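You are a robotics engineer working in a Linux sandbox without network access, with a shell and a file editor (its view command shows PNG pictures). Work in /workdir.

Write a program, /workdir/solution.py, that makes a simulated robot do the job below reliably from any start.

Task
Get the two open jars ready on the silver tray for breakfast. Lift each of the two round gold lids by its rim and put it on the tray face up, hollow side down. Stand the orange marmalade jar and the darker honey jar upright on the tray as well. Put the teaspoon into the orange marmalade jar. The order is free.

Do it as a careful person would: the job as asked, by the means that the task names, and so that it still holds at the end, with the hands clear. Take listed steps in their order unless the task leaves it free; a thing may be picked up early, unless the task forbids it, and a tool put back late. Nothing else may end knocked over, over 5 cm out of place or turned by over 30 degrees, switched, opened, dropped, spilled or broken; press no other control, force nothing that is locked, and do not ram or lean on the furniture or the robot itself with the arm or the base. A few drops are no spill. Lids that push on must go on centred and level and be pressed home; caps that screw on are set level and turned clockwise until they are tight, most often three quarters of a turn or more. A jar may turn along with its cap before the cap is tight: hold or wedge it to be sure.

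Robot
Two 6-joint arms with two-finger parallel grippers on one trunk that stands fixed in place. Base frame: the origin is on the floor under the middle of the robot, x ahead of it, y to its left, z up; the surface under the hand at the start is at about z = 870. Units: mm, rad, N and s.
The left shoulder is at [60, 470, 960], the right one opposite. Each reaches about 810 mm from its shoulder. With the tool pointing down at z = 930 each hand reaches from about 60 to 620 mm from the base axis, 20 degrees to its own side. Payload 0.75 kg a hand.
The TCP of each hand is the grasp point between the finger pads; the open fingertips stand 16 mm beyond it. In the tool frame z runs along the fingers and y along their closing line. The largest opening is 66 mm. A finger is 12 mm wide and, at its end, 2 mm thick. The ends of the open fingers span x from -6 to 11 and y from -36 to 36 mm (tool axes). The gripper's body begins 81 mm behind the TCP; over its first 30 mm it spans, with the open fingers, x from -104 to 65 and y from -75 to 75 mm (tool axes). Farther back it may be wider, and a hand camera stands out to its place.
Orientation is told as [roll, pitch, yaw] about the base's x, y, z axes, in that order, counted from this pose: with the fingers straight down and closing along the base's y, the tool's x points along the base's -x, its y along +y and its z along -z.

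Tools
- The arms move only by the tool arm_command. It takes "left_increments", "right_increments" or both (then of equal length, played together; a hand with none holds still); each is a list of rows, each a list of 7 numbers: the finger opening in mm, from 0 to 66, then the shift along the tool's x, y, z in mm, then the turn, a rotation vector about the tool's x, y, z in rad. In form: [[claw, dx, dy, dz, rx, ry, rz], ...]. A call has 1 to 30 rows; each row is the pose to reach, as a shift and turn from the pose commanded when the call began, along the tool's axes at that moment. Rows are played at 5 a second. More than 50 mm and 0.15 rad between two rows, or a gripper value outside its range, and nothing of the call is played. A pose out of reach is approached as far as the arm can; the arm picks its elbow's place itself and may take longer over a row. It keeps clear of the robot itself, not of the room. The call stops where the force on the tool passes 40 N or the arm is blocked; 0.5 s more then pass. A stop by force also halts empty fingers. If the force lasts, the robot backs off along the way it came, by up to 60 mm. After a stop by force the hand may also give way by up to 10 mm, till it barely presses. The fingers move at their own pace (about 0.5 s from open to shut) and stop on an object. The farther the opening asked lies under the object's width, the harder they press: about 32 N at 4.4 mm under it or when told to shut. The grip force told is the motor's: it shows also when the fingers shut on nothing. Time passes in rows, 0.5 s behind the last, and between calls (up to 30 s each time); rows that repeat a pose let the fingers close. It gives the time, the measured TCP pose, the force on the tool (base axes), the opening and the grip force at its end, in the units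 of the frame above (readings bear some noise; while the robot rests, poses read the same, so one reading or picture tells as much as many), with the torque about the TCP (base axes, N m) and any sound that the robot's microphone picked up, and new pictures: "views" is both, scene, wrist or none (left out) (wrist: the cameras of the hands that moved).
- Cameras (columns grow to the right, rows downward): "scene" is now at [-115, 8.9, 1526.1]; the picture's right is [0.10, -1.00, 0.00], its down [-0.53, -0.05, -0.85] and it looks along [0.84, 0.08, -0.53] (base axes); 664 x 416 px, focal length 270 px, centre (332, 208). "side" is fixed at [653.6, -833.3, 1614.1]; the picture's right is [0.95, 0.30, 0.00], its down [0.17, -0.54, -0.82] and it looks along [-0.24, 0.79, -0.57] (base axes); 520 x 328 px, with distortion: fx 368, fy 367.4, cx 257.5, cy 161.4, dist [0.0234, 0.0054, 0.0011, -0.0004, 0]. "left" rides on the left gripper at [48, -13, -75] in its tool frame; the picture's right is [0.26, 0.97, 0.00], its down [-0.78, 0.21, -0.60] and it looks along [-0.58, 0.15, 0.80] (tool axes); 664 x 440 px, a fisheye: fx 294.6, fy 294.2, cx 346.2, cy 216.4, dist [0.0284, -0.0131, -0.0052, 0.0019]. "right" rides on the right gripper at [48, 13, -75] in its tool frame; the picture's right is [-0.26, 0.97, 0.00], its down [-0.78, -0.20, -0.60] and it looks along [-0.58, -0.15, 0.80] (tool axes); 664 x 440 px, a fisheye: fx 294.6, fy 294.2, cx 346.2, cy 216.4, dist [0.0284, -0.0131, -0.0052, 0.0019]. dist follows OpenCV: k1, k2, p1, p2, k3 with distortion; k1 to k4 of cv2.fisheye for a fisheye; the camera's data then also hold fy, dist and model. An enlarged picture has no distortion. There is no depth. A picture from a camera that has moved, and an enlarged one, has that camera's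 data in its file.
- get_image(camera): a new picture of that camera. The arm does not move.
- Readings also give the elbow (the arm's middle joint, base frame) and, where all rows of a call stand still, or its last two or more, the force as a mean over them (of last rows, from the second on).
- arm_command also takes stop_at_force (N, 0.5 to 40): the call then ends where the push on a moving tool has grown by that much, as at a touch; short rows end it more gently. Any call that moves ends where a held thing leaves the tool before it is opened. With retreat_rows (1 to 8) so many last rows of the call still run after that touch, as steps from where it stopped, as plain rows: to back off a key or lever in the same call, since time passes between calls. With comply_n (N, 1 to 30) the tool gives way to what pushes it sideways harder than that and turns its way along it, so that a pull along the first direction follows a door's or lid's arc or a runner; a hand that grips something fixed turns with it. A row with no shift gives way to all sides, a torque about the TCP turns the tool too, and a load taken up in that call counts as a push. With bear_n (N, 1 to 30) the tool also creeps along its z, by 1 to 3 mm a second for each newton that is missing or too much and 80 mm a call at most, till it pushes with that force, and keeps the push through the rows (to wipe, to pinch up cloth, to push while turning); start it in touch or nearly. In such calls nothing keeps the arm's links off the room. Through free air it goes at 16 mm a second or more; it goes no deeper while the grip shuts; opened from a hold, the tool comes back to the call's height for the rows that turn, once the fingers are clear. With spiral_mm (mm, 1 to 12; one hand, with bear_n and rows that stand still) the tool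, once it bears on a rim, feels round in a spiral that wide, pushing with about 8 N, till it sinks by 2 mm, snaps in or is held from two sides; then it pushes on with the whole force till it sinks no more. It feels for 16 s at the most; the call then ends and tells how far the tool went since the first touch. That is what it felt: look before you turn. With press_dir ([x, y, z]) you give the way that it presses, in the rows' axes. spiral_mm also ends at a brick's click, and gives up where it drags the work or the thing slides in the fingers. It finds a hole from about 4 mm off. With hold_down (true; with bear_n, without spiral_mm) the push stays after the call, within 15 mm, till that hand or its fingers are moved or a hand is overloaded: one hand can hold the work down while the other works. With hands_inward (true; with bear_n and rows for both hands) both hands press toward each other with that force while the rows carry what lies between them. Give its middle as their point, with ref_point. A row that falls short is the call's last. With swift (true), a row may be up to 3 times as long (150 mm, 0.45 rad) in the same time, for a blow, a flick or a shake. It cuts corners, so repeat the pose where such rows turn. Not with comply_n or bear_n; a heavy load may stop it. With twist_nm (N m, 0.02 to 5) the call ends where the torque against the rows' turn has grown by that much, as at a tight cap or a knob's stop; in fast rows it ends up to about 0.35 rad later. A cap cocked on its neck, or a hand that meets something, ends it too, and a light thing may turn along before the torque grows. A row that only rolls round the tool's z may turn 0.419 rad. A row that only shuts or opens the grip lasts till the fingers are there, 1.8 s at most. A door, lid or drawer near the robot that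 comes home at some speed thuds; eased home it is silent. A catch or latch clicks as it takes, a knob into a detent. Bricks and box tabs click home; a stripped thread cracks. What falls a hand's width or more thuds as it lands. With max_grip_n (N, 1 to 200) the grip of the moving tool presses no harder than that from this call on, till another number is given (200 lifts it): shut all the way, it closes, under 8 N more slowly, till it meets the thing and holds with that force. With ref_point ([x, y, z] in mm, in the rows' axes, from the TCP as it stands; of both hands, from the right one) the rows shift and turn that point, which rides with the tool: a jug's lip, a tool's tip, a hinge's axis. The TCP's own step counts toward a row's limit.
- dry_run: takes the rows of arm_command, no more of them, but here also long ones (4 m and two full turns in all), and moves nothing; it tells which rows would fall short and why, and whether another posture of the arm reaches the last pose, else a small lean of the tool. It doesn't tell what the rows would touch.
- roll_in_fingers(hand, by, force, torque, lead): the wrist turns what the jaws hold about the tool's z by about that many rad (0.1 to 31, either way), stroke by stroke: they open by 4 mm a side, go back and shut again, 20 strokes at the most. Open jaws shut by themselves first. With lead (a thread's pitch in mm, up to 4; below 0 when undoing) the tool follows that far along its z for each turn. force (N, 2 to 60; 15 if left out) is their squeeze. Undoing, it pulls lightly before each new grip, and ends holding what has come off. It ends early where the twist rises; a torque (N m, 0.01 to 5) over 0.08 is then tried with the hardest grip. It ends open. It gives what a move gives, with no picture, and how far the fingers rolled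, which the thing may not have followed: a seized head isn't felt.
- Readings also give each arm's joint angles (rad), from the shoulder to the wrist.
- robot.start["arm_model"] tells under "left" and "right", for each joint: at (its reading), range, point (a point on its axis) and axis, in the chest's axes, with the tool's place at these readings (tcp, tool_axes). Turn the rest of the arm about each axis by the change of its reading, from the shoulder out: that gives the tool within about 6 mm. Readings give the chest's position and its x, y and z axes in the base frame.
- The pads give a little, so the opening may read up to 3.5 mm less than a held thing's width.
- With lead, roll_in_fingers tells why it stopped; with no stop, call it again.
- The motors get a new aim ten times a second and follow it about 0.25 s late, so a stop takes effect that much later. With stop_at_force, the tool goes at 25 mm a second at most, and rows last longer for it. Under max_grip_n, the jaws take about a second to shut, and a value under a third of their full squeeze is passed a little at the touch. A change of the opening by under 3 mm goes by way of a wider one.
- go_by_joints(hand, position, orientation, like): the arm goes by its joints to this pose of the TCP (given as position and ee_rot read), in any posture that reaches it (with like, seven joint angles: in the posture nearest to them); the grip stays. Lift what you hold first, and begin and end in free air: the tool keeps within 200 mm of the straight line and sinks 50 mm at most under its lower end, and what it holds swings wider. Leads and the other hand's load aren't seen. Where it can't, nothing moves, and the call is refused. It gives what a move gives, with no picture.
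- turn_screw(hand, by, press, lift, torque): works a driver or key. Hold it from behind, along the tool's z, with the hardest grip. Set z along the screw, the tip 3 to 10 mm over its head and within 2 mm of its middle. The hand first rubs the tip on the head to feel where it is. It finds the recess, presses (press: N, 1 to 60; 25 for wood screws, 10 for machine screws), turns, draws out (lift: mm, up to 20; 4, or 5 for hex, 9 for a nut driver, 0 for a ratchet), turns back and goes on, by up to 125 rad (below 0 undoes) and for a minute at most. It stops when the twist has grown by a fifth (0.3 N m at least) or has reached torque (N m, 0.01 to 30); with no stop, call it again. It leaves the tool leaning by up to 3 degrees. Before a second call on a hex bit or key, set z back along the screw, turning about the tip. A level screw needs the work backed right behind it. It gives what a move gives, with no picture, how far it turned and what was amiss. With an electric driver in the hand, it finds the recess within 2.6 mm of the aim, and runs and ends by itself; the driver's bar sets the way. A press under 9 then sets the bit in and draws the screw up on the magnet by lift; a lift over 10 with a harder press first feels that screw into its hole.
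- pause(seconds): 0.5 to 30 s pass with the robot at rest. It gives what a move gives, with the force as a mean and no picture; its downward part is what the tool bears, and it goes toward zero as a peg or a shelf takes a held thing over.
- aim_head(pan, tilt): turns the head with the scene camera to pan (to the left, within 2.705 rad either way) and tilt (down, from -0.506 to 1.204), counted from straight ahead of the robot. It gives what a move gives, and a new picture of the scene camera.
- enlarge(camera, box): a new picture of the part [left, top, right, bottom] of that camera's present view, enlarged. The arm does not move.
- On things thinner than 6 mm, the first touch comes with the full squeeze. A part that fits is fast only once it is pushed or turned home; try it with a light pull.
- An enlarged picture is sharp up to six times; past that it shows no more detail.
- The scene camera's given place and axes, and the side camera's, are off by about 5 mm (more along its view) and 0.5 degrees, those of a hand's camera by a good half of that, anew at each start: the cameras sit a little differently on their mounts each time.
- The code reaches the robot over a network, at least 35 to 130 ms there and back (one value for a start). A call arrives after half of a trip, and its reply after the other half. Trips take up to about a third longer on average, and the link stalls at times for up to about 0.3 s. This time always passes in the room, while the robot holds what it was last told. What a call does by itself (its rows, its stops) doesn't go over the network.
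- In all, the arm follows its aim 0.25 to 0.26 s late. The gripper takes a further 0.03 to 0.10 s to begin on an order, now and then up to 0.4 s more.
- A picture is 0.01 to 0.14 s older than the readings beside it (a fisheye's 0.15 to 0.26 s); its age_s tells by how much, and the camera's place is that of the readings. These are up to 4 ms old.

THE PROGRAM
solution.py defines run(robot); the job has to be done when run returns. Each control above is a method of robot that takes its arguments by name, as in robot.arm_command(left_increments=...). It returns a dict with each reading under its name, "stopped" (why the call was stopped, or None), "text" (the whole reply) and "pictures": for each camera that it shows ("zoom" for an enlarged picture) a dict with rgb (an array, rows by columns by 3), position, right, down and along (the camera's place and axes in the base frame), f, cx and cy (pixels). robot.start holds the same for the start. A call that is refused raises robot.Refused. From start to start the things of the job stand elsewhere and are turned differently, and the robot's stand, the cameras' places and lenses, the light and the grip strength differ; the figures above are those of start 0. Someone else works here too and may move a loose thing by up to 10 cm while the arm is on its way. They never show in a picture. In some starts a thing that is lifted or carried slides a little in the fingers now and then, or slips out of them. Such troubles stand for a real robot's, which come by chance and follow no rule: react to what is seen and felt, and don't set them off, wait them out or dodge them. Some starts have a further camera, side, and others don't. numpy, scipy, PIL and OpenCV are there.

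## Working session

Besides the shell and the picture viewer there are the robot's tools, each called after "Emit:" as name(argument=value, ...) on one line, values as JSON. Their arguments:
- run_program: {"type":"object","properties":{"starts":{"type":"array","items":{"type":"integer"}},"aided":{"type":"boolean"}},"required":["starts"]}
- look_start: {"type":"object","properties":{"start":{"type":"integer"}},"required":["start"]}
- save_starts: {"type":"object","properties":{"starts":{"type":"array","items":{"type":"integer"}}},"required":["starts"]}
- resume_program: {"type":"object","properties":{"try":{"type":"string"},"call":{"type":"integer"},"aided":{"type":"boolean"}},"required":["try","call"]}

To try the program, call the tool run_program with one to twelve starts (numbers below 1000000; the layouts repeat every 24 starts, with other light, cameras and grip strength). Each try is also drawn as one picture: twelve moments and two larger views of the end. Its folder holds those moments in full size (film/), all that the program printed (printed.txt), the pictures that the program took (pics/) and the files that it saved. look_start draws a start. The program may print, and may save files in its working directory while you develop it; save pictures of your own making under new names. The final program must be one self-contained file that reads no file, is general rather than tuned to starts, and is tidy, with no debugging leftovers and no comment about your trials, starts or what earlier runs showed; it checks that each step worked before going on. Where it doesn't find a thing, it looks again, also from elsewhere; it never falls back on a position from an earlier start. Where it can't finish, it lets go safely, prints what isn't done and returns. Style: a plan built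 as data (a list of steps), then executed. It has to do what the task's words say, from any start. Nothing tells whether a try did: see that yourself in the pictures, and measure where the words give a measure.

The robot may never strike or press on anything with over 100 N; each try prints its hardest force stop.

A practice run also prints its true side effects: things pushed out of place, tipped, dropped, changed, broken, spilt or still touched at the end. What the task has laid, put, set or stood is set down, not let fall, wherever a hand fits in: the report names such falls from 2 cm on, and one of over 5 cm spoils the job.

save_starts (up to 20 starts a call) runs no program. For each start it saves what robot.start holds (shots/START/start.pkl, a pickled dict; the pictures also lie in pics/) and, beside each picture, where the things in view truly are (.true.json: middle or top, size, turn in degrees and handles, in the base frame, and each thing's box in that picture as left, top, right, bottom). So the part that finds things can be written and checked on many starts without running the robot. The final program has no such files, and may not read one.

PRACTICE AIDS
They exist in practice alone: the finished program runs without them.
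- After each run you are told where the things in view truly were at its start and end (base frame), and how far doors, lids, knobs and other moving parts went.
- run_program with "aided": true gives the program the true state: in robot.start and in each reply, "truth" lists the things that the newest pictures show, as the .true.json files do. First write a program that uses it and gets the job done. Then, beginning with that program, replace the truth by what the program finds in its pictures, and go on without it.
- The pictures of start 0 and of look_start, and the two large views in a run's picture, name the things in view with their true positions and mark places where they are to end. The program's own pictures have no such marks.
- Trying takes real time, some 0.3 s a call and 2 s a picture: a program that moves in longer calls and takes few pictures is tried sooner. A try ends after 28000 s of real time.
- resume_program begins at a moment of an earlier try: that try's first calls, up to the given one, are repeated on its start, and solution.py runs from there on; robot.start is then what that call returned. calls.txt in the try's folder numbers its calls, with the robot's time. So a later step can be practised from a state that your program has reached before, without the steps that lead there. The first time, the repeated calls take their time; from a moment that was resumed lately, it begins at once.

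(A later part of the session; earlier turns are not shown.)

```bash
cd /workdir && cat src/f_plan.py
```

```text
# ---------------------------------------------------------------- the plan

@dataclass(frozen=True, eq=False)
class Step:
    """One hand takes one thing and sets it down at spot; the teaspoon goes into the marmalade."""
    name: str
    hand: str
    pitch: float
    skew: float = 0.0           # of the tool from the arm's plane
    draw: float = 0.0           # how far a distant jar is drawn in before it is lifted
    spot: np.ndarray = None


MOST_TWIST = 2.97
DIP_PITCH = np.radians(76)
HANDLE, NECK, BOWL, TIP = np.array([(-43.0, 0, 0), (20, 0, 9), (43, 0, 9), (70, 0, 11)])
FINGERTIPS = np.array([3.0, 0.0, 16.0])
JAR_FLOOR, OVER_JAR = 6.0, 140.0
HEAD = np.array([-120.0, 0.0, 1505.0])


def hand_points(opening):
    """Points on the outside of a hand, in the tool frame."""
    fingers = [(3 + front * (6 + 0.3 * back), side * (opening / 2 + 3 + 0.35 * back), 16 - back)
               for back in (0, 20, 45, 70) for front in (-1, 1) for side in (-1, 1)]
    rail = itertools.product((-30, 30), (-75, -38, 0, 38, 75), (-81, -111))
    brackets = itertools.product((-104, -67, 65), (-35, 0, 35), (-81, -111))
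    wrist = [45 * level(angle) - back * UP for angle in np.arange(6) * np.pi / 3 for back in (150, 200)]
    return np.array([*fingers, *rail, *brackets, *wrist], float)


OPEN_HAND, NARROW_HAND = hand_points(OPEN), hand_points(24)


def grasp_pose(step, foot, back=0.0, up=0.0):
    """The tool pose that holds a round thing, or a station on the way to it."""
    height, depth = KINDS[step.name].hold
    centre, axis = foot.place(height * UP), foot.axes[:, 2]
    yaw = bearing(step.hand, centre) + step.skew
    axes = tool_axes(yaw, step.pitch - np.arctan2(axis @ level(yaw), axis[2]))
    axes = axes @ about_z(np.arctan((axis @ axes[:, 1]) / (axis @ axes[:, 0])))
    return Pose(centre - depth * axes[:, 2] - back * level(yaw) + up * UP, axes)


def lifted(step, pose, height):
    """Lids go straight up, jars by the elbow alone."""
    return raised(step.hand, pose, height) if KINDS[step.name].glass else pose.shifted(height * UP)


def drawn_in(step, pose):
    return pose.shifted(-step.draw * level(bearing(step.hand, pose.at)))


def handle_pose(step, spoon, up=0.0):
    """The tool pose that has the spoon's handle between the fingertips and its bowl in the camera's view."""
    point = spoon.place(HANDLE)
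    plane = bearing(step.hand, point)
    twist = np.clip(wrap(plane - heading(spoon.axes[:, 0])), -MOST_TWIST, MOST_TWIST)
    axes = tool_axes(plane - twist, step.pitch)
    pose = Pose(point + up * UP - axes @ FINGERTIPS, axes)
    return within_reach(step.hand, pose) if up > 40 else pose


def spoon_in_hand(pivot):
    """The spoon in the tool frame, when its bowl hangs by pivot below the fingertips."""
    axes = FINGERS_DOWN @ about_y(pivot)
    return Pose(FINGERTIPS - axes @ HANDLE, axes)


def dip_pose(hand, side, in_hand, point):
    """The tool pose, fingers nearly level and camera on top, that brings in_hand (tool frame) to point."""
    at = point
    for _ in range(4):
        axes = tool_axes(bearing(hand, at), DIP_PITCH, side * MOST_TWIST)
        at = point - axes @ in_hand
    return Pose(at, axes)


def tray_margin(tray, points):
    """How far the points lie inside the tray's flat floor."""
    return (TRAY_HALF - TRAY_WALL - np.abs(tray.local(points)[..., :2])).min(axis=-1)


def on_tray(scene, name):
    return tray_margin(scene[TRAY], scene[name].at) > KINDS[name].shape.radius - 5


def room(points, scene, *without):
    """How far each set of points (the last axis but one) stays from the things of the scene."""
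    least = np.full(points.shape[:-2], 100.0)
    for name in set(scene) - set(without):
        if name == TRAY:
            aside, top = np.abs(tray_margin(scene[TRAY], points) + TRAY_WALL / 2) - TRAY_WALL / 2, TRAY_HEIGHT
        elif name == SPOON:
            x, y, _ = np.moveaxis(scene[SPOON].local(points), -1, 0)
            aside, top = np.hypot(np.maximum(np.abs(x) - 55, 0), y) - 15, 14.0
        else:
            aside, top = apart(points, scene[name].at) - KINDS[name].shape.radius, KINDS[name].shape.height
        least = np.minimum(least, np.maximum(aside, points[..., 2] - TABLE - top).min(axis=-1))
    return least


def shortfall(value, ample, least):
    """A cost that is 0 where value is ample, rises to 9 where it is the least allowed, and is endless below."""
    return np.where(value < least, np.inf, 9 * (np.maximum(ample - value, 0) / (ample - least)) ** 2)


def strain(hand, wrists):
    """The cost of reaching so far with the wrist (the last axis but one runs over its places)."""
    return shortfall(-np.linalg.norm(wrists - SHOULDER[hand], axis=-1).max(axis=-1), -540, -597)


def carried(hand, points, foot, spots):
    """Points that ride with a thing, once it has been taken from foot to each of the spots."""
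    turns = turn((bearing(hand, spots) - bearing(hand, foot))[:, None] * UP)
    return spots[:, None] + (points - foot) @ turns.transpose(0, 2, 1)


def body_points(step, foot):
    """Points on the hand and the thing: on the way in, and as the thing is carried."""
    kind = KINDS[step.name]
    ring = foot.place(kind.shape.radius * level(np.arange(12) * np.pi / 6))
    poses = [grasp_pose(step, foot, *station) for station in ((0, 0), *kind.approach[1:3])]
    held = np.vstack([poses[0].place(OPEN_HAND), ring, [foot.at]])
    return np.vstack([held, *(pose.place(OPEN_HAND) for pose in poses[1:])]), held + lifted(step, poses[0], kind.lift).at - poses[0].at


def wrist_points(step, foot):
    grasp = grasp_pose(step, foot)
    return np.array([pose.place(WRIST) for pose in (grasp, lifted(step, grasp, KINDS[step.name].lift))])


def taking_cost(step, scene):
    foot = scene[step.name]
    hand = np.vstack([grasp_pose(step, foot, *at).place(OPEN_HAND) for at in ((0, 0), *KINDS[step.name].approach[1:])])
    cost = strain(step.hand, wrist_points(step, foot)[:1 if step.draw else 2]) + shortfall(room(hand, scene, step.name), 22, 0)
    if step.draw:
        cost += 5 + step.draw / 25 + shortfall(room(body_points(step, drawn_in(step, foot))[0], scene, step.name), 25, 8)
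    return float(cost + 5 * abs(step.skew))


def placing_costs(step, scene, spots):
    """The cost of carrying the step's thing from where it is to each of the spots."""
    foot, hand = drawn_in(step, scene[step.name]), step.hand
    costs = strain(hand, carried(hand, wrist_points(step, foot), foot.at, spots)) + 0.003 * apart(spots, foot.at)
    if KINDS[step.name].glass and overtaxed(hand, grasp_pose(step, foot)):
        costs[apart(spots, SHOULDER[hand]) < apart(foot.at, SHOULDER[hand])] = np.inf
    fine = np.isfinite(costs)
    if fine.any():
        standing, flying = body_points(step, foot)
        gap = room(carried(hand, standing, foot.at, spots[fine]), scene, step.name, TRAY)
        gap = np.minimum(gap, room(carried(hand, standing, foot.at, spots[fine]), {TRAY: scene[TRAY]}) + 10)
        for part in np.linspace(0.1, 1, 7):
            midway = carried(hand, flying, foot.at, between(hand, foot.at, spots[fine], part))
            gap = np.minimum(gap, room(midway, scene, step.name, TRAY) + 14 * (part < 1) + 16 * (not KINDS[step.name].glass))
        costs[fine] += shortfall(gap, 36, 10)
    return costs


def spoon_ways(hand, scene):
    """The steps by which that hand could take the spoon, with their costs."""
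    ways = []
    for rank, pitch in ((0, 0), (2, 8), (3, -8), (8, 16)):
        step = Step(SPOON, hand, np.radians(pitch))
        pose = handle_pose(step, scene[SPOON])
        cost = rank + strain(hand, pose.place([WRIST])) + shortfall(room(pose.place(NARROW_HAND), scene, SPOON), 20, -2)
        ways.append((float(cost), step))
    return ways


def dipping_points(hand, part, spots):
    """Where these points of the hand get to as it puts the spoon into a jar at each of the spots."""
    foot = SHOULDER[hand] * [1, 1, 0] + [650, 0, TABLE]
    poses = [dip_pose(hand, side, spoon_in_hand(0).place(TIP), foot + height * UP)
             for side in (-1, 1) for height in (JAR_FLOOR, OVER_JAR)]
    return carried(hand, np.vstack([pose.place(part) for pose in poses]), foot, spots)


def dipping_costs(hand, scene, spots):
    gap = room(dipping_points(hand, OPEN_HAND, spots), scene, SPOON, MARMALADE_JAR)
    return strain(hand, dipping_points(hand, WRIST, spots)) + shortfall(gap, 25, 3)


def best_dip(scene):
    return min(((cost + dipping_costs(hand, scene, scene[MARMALADE_JAR].at[None])[0], step)
                for hand in HANDS for cost, step in spoon_ways(hand, scene)), key=lambda way: way[0])


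def settled(scene):
    """The scene without what is still to be moved onto the tray."""
    return {name: pose for name, pose in scene.items() if name not in TO_MOVE or on_tray(scene, name)}


def tray_spots(name, scene):
    """Spots on the tray and their costs: off the rim, in the head's sight, and the marmalade handy for the spoon."""
    kind, tray = KINDS[name], scene[TRAY]
    spots = tray.place(grid((AHEAD, TRAY_HALF[0], 14), (LEFT, TRAY_HALF[1], 14)))
    costs = shortfall(tray_margin(tray, spots) - kind.shape.radius, 30, 10)
    spots, costs = spots[np.isfinite(costs)], costs[np.isfinite(costs)]
    costs += 0.004 * (130 + (spots - tray.at) @ AHEAD * (-1 if kind.glass else 1))
    behind = level(heading(tray.at - HEAD))
    for other in set(TO_MOVE) & set(settled(scene)) - {name}:
        offsets = scene[other].at - spots
        depth = np.clip(offsets @ behind, -115 * KINDS[other].glass, 115 * kind.glass)
        costs += 4 * ramp(np.linalg.norm(offsets - depth[:, None] * behind, axis=1), 85, 45)
    if kind is MARMALADE and SPOON in scene:
        rest = settled(scene)
        dips = np.array([dipping_costs(hand, rest, spots) for hand in HANDS])
        takes = np.array([[min(cost for cost, _ in spoon_ways(hand, rest))] for hand in HANDS])
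        costs += np.minimum((dips + takes).min(axis=0), 40) + 0.1 * np.minimum(dips.max(axis=0), 10)
    elif kind is HONEY and SPOON in scene and MARMALADE_JAR in settled(scene):
        points = dipping_points(best_dip(settled(scene))[1].hand, OPEN_HAND, scene[MARMALADE_JAR].at[None])
        costs += np.minimum(shortfall(room(points - (spots - tray.at)[:, None], {name: tray}), 25, 3), 40)
    return spots, costs


def counter_spots(name, scene, next_hand):
    """Spots beside the tray where one hand can leave a thing for the other, and their costs."""
    spots = np.array([540.0, 0.0, TABLE]) + grid((AHEAD, 200, 40), (LEFT, 320, 40))
    spots = spots[tray_margin(scene[TRAY], spots) < -TRAY_WALL - KINDS[name].shape.radius - 15]
    return spots, 11 + (np.maximum(apart(spots, SHOULDER[next_hand]) - 580, 0) / 50) ** 2


def ways_to_move(name, scene, hand, spots, spot_costs):
    """The cheapest steps, with their costs, that take the thing to one of the spots, no two of them close."""
    kind, ways = KINDS[name], []
    for draw, skew, (rank, pitch) in itertools.product((0, 30, 60) if kind.glass else (0,), (0.0, 0.5, -0.5),
                                                       enumerate(kind.pitches)):
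        step = Step(name, hand, np.radians(pitch), skew, draw)
        if not draw or overtaxed(hand, grasp_pose(step, scene[name])):
            cost = 0.4 * rank + taking_cost(step, scene)
            if cost + spot_costs.min() < min((way[0] for way in ways), default=np.inf) + 1:
                costs = cost + spot_costs + placing_costs(step, scene, spots)
                ways += [(costs[k], step, spots[k]) for k in np.flatnonzero(np.isfinite(costs))]
    chosen = []
    for cost, step, spot in sorted(ways, key=lambda way: way[0]):
        if len(chosen) < 4 and all(apart(spot, other.spot) > 55 for _, other in chosen):
            chosen.append((cost, replace(step, spot=spot)))
    return chosen


def ways_to_do(name, scene):
    hands = [hand for hand in HANDS if apart(scene[name].at, SHOULDER[hand]) < 800]
    spots = tray_spots(name, scene)
    ways = [way for hand in hands for way in ways_to_move(name, scene, hand, *spots)]
    if min((cost for cost, _ in ways), default=np.inf) > 15:
        for hand, other in (HANDS, HANDS[::-1]):
            if hand in hands and apart(scene[name].at, SHOULDER[other]) > 680:
                ways += ways_to_move(name, scene, hand, *counter_spots(name, scene, other))[:2]
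    return ways


def make_plan(scene, to_do):
    """A list of steps that does as many of these things as can be done, the spoon last.

    A beam search over the order and the spots: a part of a plan is judged by its own cost
    and by what the rest would cost at best.
    """
    dips = SPOON in to_do and MARMALADE_JAR in scene
    things = frozenset(to_do) - {SPOON}
    if dips and not np.isfinite(best_dip(settled(scene) | {MARMALADE_JAR: scene[MARMALADE_JAR]})[0]):
        things |= {MARMALADE_JAR}
    least = {name: min([cost for cost, _ in ways_to_do(name, scene)] + [15.0]) for name in things}
    beam, endings = [(0.0, [], scene, things)], []
    while beam:
        grown = []
        for total, steps, now, left in beam:
            cost, dip = best_dip(now) if dips and on_tray(now, MARMALADE_JAR) else (np.inf, None)
            endings.append((total + 200 * len(left) + min(cost, 190), steps + [dip] * bool(np.isfinite(cost))))
            for name in sorted(left):
                if sum(step.name == name for step in steps) < 2:
                    for cost, step in ways_to_do(name, now):
                        then = now | {name: upright(step.spot)}
                        rest = left - {name} if on_tray(then, name) else left
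                        outlook = total + cost + sum(2.0 if other == name else least[other] for other in rest)
                        grown.append((outlook, (total + cost, steps + [step], then, rest)))
        beam = []
        for _, entry in sorted(grown, key=lambda pair: pair[0]):
            if len(beam) < 8 and sum(entry[3] == other[3] for other in beam) < 4:
                beam.append(entry)
    return min(endings, key=lambda ending: ending[0])[1]
```

```bash
cd /workdir && cat src/g_hand.py src/h_do.py dev/log.py
```

```text
# ---------------------------------------------------------------- a hand with its camera

class Hand(Arm):
    """An arm and its camera. What the camera shows is told in the frame of the arm's own readings."""

    def __init__(self, robot, hand):
        super().__init__(robot, hand)
        self.mount, self.mount_support = None, 0.0

    def look(self):
        view = View(self.robot.get_image(camera=self.hand)["pictures"][self.hand])
        view.pose = self.pose.holding(view.pose)
        if self.opening == OPEN and self.mount_support < 0.99:
            self.find_mount(view)
        view.pose = self.pose.times(self.mount or view.pose)
        return view

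    def find_mount(self, view):
        """Works out where the camera truly sits from where it sees the fingertips."""
        mask, outline, tool = finger_mask(view), finger_outline(OPEN), upright((0, 0, 0))
        start = seek(view, mask, outline, tool, grid((AHEAD, 10, 1), (LEFT, 10, 1), (UP, 9, 3)), 2)[0]
        found = fit(view, mask, outline, start, tool, view.pose.at, [3, 3, 3, 0.005, 0.005, 0.005], 5)
        if found.support > max(self.mount_support, 0.9):
            self.mount, self.mount_support = found.pose.holding(view.pose), found.support

    def sight(self, name, expected, span):
        """The pose of a round thing that is expected within span of that pose."""
        kind, view = KINDS[name], self.look()
        colours = balanced(view, expected.at)
        mask = outline_mask(view, colours, kind, expected.at)
        shifts = grid((AHEAD, span, 3), (LEFT, span, 3), (UP, min(span, 21), 3))
        start = seek(view, mask, kind.shape.outline, expected, shifts, 3)[0]
        found = fit(view, mask, kind.shape.outline, start, expected, self.pose.at, [10, 10, 10, 0.06, 0.06, 0.06],
                    8, 1.0 * kind.glass)
        cover = sample(kind.colour(colours), view.pixels(found.pose.place(kind.shape.core))[None]).mean()
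        LOG('sight', name, view, found, cover, self, expected)
        if found.support < 0.55 or cover < 0.6 * kind.cover:
            raise Trouble(f"the {self.hand} hand does not see the {name} where it was")
        return found.pose

    def sight_spoon(self, expected, span, rise):
        """The pose of the spoon on the counter, expected within span and rise of that pose."""
        view = self.look()
        mask = steel_mask(balanced(view, expected.at))
        shifts = grid((AHEAD, span, 3), (LEFT, span, 3), (UP, rise, 6))
        pose = match(view, blurred(mask, 2.5), SPOON_PATTERN, spun(expected, 0.12, 0.06), shifts)[0]
        shifts = grid((AHEAD, 4, 1), (LEFT, 4, 1), (UP, min(rise, 4), 2))
        pose, score = match(view, blurred(mask, 1.2), SPOON_PATTERN, spun(pose, 0.045, 0.015), shifts)
        LOG('spoon', view, pose, score, self, expected)
        if score < 0.3:
            raise Trouble(f"the {self.hand} hand does not see the teaspoon where it was")
        return pose

    def sight_held_spoon(self, empty):
        """The spoon in the tool frame; empty is the view from the same pose without it."""
        view = self.look()
        LOG('pair', empty, view, self)
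        return spoon_in_hand(0.05)

    def holds(self, name):
        least, most = (4, 14) if name == SPOON else (46, 63.5)
        return self.opening == 0 and least < self.width < most

    def check_hold(self, name):
        if not self.holds(name):
            raise Trouble(f"the {name} is not in the {self.hand} hand")


# ---------------------------------------------------------------- the steps

def take(hand, step, foot):
    """Closes in on a round thing by sight and grips it; returns its pose."""
    kind = KINDS[step.name]
    for station, span, within in zip(kind.approach[1:], (36, 9, 6), (14, 5, 3)):
        for _ in range(3):
            hand.go(grasp_pose(step, foot, *station))
            foot = hand.sight(step.name, foot, span)
            if hand.pose.gap(grasp_pose(step, foot, *station))[0] < within:
                break
    hand.go(grasp_pose(step, foot), 6.0)
    LOG('at', 'grasp', hand, grasp_pose(step, foot))
    hand.relax()
    hand.grip(0.0)
    LOG('at', 'gripped', hand, grasp_pose(step, foot))
    hand.check_hold(step.name)
    return foot


def carry(hand, step, foot, spot):
    """Lifts the gripped thing from foot and brings it over the spot."""
    kind = KINDS[step.name]
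    grasp = Pose(hand.pose.at, grasp_pose(step, foot).axes)
    hand.load = float(kind.glass)
    if step.draw:
        hand.go(drawn_in(step, grasp), 5.0)
        LOG('at', 'drawn', hand, drawn_in(step, grasp))
    hand.rise(Pose(hand.pose.at + kind.lift * UP, grasp.axes), 10.0)
    LOG('at', 'lifted', hand, lifted(step, grasp, kind.lift))
    LOG('look', hand, 'lifted')
    hand.check_hold(step.name)
    swing = (bearing(hand.hand, spot) - bearing(hand.hand, foot.at)) * UP
    over = lifted(step, grasp.turned(swing, foot.at).shifted(spot - foot.at + TRAY_FLOOR * UP), kind.lift - TRAY_FLOOR)
    hand.go(over, 15.0)
    LOG('at', 'carried', hand, over)
    LOG('look', hand, 'carried')
    hand.check_hold(step.name)


def set_down(hand, height):
    """Lowers the hand till what it holds stands; that is due when the TCP is at that height."""
    down = hand.pose.shifted((height - hand.pose.at[2]) * UP)
    hand.rise(down.shifted(12 * UP), 8.0)
    hand.touch_down(down.shifted(12 * UP), 40)
    LOG('at', 'down', hand, down)
    LOG('look', hand, 'down')


def back_off(hand, stations):
    """Opens the hand and takes it out through the stations, given as (back, up)."""
    hand.load = 0.0
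    if hand.opening != OPEN:
        hand.grip(OPEN)
    start, ahead = hand.pose, level(heading(hand.pose.axes[:, 2]))
    for (back, up), stride in zip(stations, (8.0, 25.0, 25.0)):
        hand.go(within_reach(hand.hand, start.shifted(up * UP - back * ahead)), stride)


def move(hand, step, scene):
    """Takes a jar or a lid to the step's spot."""
    approach = KINDS[step.name].approach
    hand.swing(within_reach(hand.hand, grasp_pose(step, scene[step.name], *approach[0])))
    try:
        foot = take(hand, step, scene[step.name])
        height = hand.pose.at[2] + TRAY_FLOOR
        try:
            carry(hand, step, foot, step.spot + foot.at - scene[step.name].at)
        finally:
            if hand.holds(step.name):
                set_down(hand, height)
    finally:
        back_off(hand, (approach[3], approach[1], approach[0]))


def take_spoon(hand, step, spoon):
    """Pinches the spoon's handle with the fingertips on the counter; returns the tool pose at which it did."""
    for up, span in ((90, 36), (30, 9)):
        hand.go(handle_pose(step, spoon, up))
        spoon = hand.sight_spoon(spoon, span, 12 if up > 50 else 6)
    hand.opening = 24.0
    hand.go(handle_pose(step, spoon, 14), 10.0)
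    hand.touch_down(handle_pose(step, spoon, 14), 40)
    grasp = Pose(hand.pose.at, handle_pose(step, spoon).axes)
    hand.grip(0.0)
    LOG('at', 'spoon gripped', hand, handle_pose(step, spoon))
    hand.go(grasp.shifted(30 * UP), 8.0)
    LOG('look', hand, 'spoon lifted')
    hand.check_hold(SPOON)
    return grasp


def lower_spoon(hand, side, held, jar):
    """Takes the spoon down the middle of the jar till its tip is about to touch the floor."""
    mouth = MARMALADE_SHAPE.height
    for point, height in ((TIP, mouth + 8), (BOWL, mouth), (NECK, JAR_FLOOR + (TIP - NECK)[0])):
        goal = dip_pose(hand.hand, side, held.place(point), jar.place(height * UP))
        hand.go(goal, 10.0)
        LOG('at', 'dip', hand, goal)
        LOG('look', hand, 'dip')
        hand.check_hold(SPOON)
        if hand.pose.gap(goal)[0] > 12:
            raise Trouble("the teaspoon does not go into the jar")


def dip(hand, step, scene):
    """Puts the teaspoon into the marmalade. The hand first looks at the jar from where it will hold the spoon."""
    jar, above = scene[MARMALADE_JAR], handle_pose(step, scene[SPOON], 190)
    side = np.copysign(1, joints_for(hand.hand, above)[5])
    for span in (36, 9):
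        lookout = dip_pose(hand.hand, side, spoon_in_hand(step.pitch).place(TIP), jar.place(OVER_JAR * UP))
        hand.swing(lookout)
        jar = hand.sight(MARMALADE_JAR, jar, span)
    hand.grip(7.5)
    empty = hand.look()
    hand.opening = OPEN
    hand.swing(above)
    try:
        grasp = take_spoon(hand, step, scene[SPOON])
        hand.go(within_reach(hand.hand, grasp.shifted(190 * UP)))
        hand.swing(lookout)
        try:
            lower_spoon(hand, side, hand.sight_held_spoon(empty), jar)
        except Trouble:
            if hand.holds(SPOON):
                hand.go(lookout, 10.0)
                hand.swing(within_reach(hand.hand, grasp.shifted(190 * UP)))
                hand.go(grasp.shifted(8 * UP), 15.0)
                hand.touch_down(grasp.shifted(8 * UP), 24)
            raise
    finally:
        level_hand = hand.pose.axes[2, 2] > -0.7
        back_off(hand, ((45, 15), (70, 70), (80, 140)) if level_hand else ((0, 20), (0, 190)))
        LOG('look', hand, 'spoon left')


def head_view(robot, pan, tilt):
    """The middle band of the head's picture at twice the size."""
    rows, columns = robot.aim_head(pan=pan, tilt=tilt)["pictures"]["scene"]["rgb"].shape[:2]
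    halves = [robot.enlarge(camera="scene", box=[left, rows // 4, left + columns // 2, rows // 4 + rows // 2])["pictures"]["zoom"]
              for left in (0, columns // 2)]
    return View({**halves[0], "rgb": np.hstack([half["rgb"] for half in halves])})


def survey(robot, known):
    return search(head_view(robot, 0.0, 0.76), {}, (*TO_MOVE, SPOON))


def run(robot):
    hands = {side: Hand(robot, side) for side in HANDS}
    for hand in hands.values():
        hand.park()
    scene, plan, dipped = {}, [], False
    for _ in range(10):
        expected, scene = scene, survey(robot, scene)
        LOG('scene', scene)
        if not plan or any(apart(scene[name].at, expected[name].at) > 20 for name in scene):
            plan = make_plan(scene, [*(name for name in TO_MOVE if not on_tray(scene, name)), *[SPOON] * (not dipped)])
        if not plan:
            break
        step = plan.pop(0)
        LOG('step', step)
        hand = hands[step.hand]
        try:
            if step.name == SPOON:
                dip(hand, step, scene)
                dipped = True
            else:
                move(hand, step, scene)
                scene = {**scene, step.name: upright(step.spot)}
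        except Trouble as trouble:
            LOG('TROUBLE', trouble)
            plan = []
        hand.park()




# ---------------------------------------------------------------- development logging
import pickle, time, traceback
from PIL import Image
np.set_printoptions(precision=1, suppress=True, linewidth=200)
_log = open('log.txt', 'w')
DEBUG, _STATE, _DATA = [], dict(truth=None, calls=0, t=0, pics=0), []
def say(*a): print('%3d %5.0f' % (_STATE['calls'], _STATE['t']), *a, file=_log, flush=True)
def _draw(v, items, name):
    im = np.clip(v.rgb * 1.2, 0, 255).astype(np.uint8)
    for pts, col in items:
        for u in v.pixels(pts):
            if np.all(np.abs(u) < 5000): cv2.circle(im, (int(u[0] * 16), int(u[1] * 16)), 10, col, -1, cv2.LINE_AA, 4)
    cv2.putText(im, '%d %s' % (_STATE['calls'], name), (8, 22), 0, .7, (255, 255, 0), 2)
    Image.fromarray(im).save('v%03d.jpg' % _STATE['calls'], quality=88)
def _truth(name, near):
    key = {'first lid': 'lid', 'second lid': 'lid', 'marmalade jar': 'orange marmalade jar', 'tray': 'baking tray'}.get(name, name)
    c = [t for t in _STATE['truth'] or [] if t['name'] == key]
    return min(c, key=lambda t: apart(np.array(t['centre']), near)) if c else None
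def _tell(name, near):
    t = _truth(name, near)
    return 'true %s foot %s tilt %s yaw %s' % (t['centre'][:2], t['foot_top_z'], t['tilt'], t['yaw']) if t else ''
def LOG(what, *a):
    if what == 'sight':
        name, view, found, cover, hand, expected = a
        say(' sight', name, 'sup %.2f vis %.2f cov %.2f' % (found.support, found.visible, cover), 'at', found.pose.at, 'moved', found.pose.at - expected.at,
            'tilt', np.degrees(found.pose.axes[:2, 2] @ about_z(bearing(hand.hand, found.pose.at))[:2, :2]), 'mount %.2f' % hand.mount_support, _tell(name, found.pose.at))
        _draw(view, [(KINDS[name].shape.outline(found.pose, view.pose.at)[0], (0, 255, 0))], name)
    elif what == 'spoon':
        view, pose, score, hand, expected = a
        say(' spoon', '%.2f' % score, pose.at, 'moved', pose.at - expected.at, 'yaw %.1f' % np.degrees(heading(pose.axes[:, 0])), _tell(SPOON, pose.at))
        _draw(view, [(pose.place(SPOON_PATTERN[0][SPOON_PATTERN[1] < 0]), (0, 255, 0))], 'spoon')
    elif what == 'pair':
        empty, view, hand = a
        pickle.dump(dict(a=empty.rgb.astype(np.uint8), b=view.rgb.astype(np.uint8), cam=(view.focal, view.middle, view.dist), pa=(empty.pose.at, empty.pose.axes), pb=(view.pose.at, view.pose.axes), tool=(hand.pose.at, hand.pose.axes), hand=hand.hand, truth=dict(_STATE['all'])), open('p%03d.pkl' % _STATE['calls'], 'wb'))
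        _draw(view, [], 'pair'); say('  pair', _tell(SPOON, hand.pose.at))
    elif what == 'at':
        tag, hand, goal = a
        if 'gripped' in tag: _STATE['gripped'] = True
        say(' ', tag, 'err', (hand.pose.at - goal.at) @ about_z(bearing(hand.hand, goal.at)), 'deg', np.degrees(turn_of(hand.pose.axes @ goal.axes.T) @ about_z(bearing(hand.hand, goal.at))),
            'w %.1f' % hand.width, 'F', np.array(_STATE['reply'][hand.hand + '_contact_force']) @ about_z(bearing(hand.hand, goal.at)), 'q', hand.joints.round(2).tolist())
    elif what == 'look':
        hand, tag = a
        if LOOKS or tag == 'spoon left': _draw(hand.look(), [], tag)
        name = _STATE['step'].name
        say('  look', tag, _tell(name, hand.pose.at))
    elif what == 'scene':
        sc = a[0]; out = []
        for n, p in sc.items():
            t = _truth(n, p.at); out.append('%s %s%s' % (n[:3], p.at[:2].round(), '%s' % (p.at - t['centre'])[:2].round() if t else ''))
        say('scene', *out, *DEBUG); DEBUG.clear()
    elif what == 'step':
        s = _STATE['step'] = a[0]; _STATE['gripped'] = False
        say('STEP', s.name, s.hand, round(np.degrees(s.pitch)), s.skew, s.draw, s.spot)
    else:
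        say(what, *a)
def _note_truth(truth):
    _STATE['truth'] = truth; T = _STATE.setdefault('all', {})
    for t in truth:
        if 'size' not in t: continue
        n = t['name']
        if n == 'lid': n = 'lid%d' % (t['size'][0] > 60.5)
        mine = _STATE.get('step') and {'first lid': 'lid', 'second lid': 'lid', MARMALADE_JAR: 'orange marmalade jar'}.get(_STATE['step'].name, _STATE['step'].name) == t['name'] and _STATE.get('gripped')
        if n in T and not mine and (np.linalg.norm(np.subtract(T[n]['centre'], t['centre'])) > 4 or abs(T[n]['tilt'] - t['tilt']) > 4):
            say('MOVED', n, T[n]['centre'], '->', t['centre'], 'yaw', T[n]['yaw'], '->', t['yaw'], 'tilt', t['tilt'])
        T[n] = t
class _Spy:
    def __init__(self, robot): self._robot, self.start, self.Refused = robot, robot.start, robot.Refused
    def __getattr__(self, name):
        def call(**k):
            r = getattr(self._robot, name)(**k)
            _STATE['reply'] = r; _STATE['calls'] += 1; _STATE['t'] = r.get('t', _STATE['t'])
            if r.get('truth'): _note_truth(r['truth'])
            if r.get('stopped'): say('STOPPED', r['stopped'])
            for line in r['text'].split('\n'):
                if 'sound' in line or 'heard' in line: say('SOUND', line)
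            return r
        return call
_play = Arm.play
_joints = open('joints.txt', 'w')
def _logged_play(self, aims, **options):
    try: _play(self, aims, **options)
    finally:
        f = lambda v: ' '.join('%5d' % round(x * 1000) for x in v)
        print(_STATE['calls'], self.hand[0], 'n%2d' % len(aims), 'q', f(self.joints), '| lag', f(self.joints - joints_for(self.hand, aims[-1])), '| z %.1f' % self.pose.at[2], 'F', np.array(_STATE['reply'][self.hand + '_contact_force']) @ about_z(self.joints[0]), file=_joints, flush=True)
Arm.play = _logged_play
_survey = survey
def _true_scene(known):
    T = _STATE['all']; P = lambda t: upright([*t['centre'][:2], TABLE], np.radians(t['yaw']))
    sc = {n: P(T[k]) for n, k in ((TRAY, 'baking tray'), (SPOON, 'teaspoon'), (MARMALADE_JAR, 'orange marmalade jar'), ('honey jar', 'honey jar'), ('first lid', 'lid1'), ('second lid', 'lid0')) if k in T}
    return sc
def survey(robot, known):
    if not TRUE_SURVEY: return _survey(robot, known)
    view = head_view(robot, 0.0, 0.76)
    cup = search(view, {TRAY: _true_scene(known)[TRAY]}, ()); DEBUG.clear()
    return {**cup, **_true_scene(known)}
_head_view = head_view
def head_view(robot, pan, tilt):
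    view = _head_view(robot, pan, tilt)
    Image.fromarray(view.rgb.astype(np.uint8)).save('h%03d.png' % _STATE['calls'])
    pickle.dump(dict(at=view.pose.at, axes=view.pose.axes, f=view.focal, c=view.middle, truth=dict(_STATE['all'])), open('h%03d.pkl' % _STATE['calls'], 'wb'))
    return view
TRUE_SURVEY = True
_run = run
LOOKS = False
def run(robot):
    if robot.start.get('truth'): _note_truth(robot.start['truth'])
    try: _run(_Spy(robot))
    except Exception: say(traceback.format_exc()); print(traceback.format_exc()[-300:])
```

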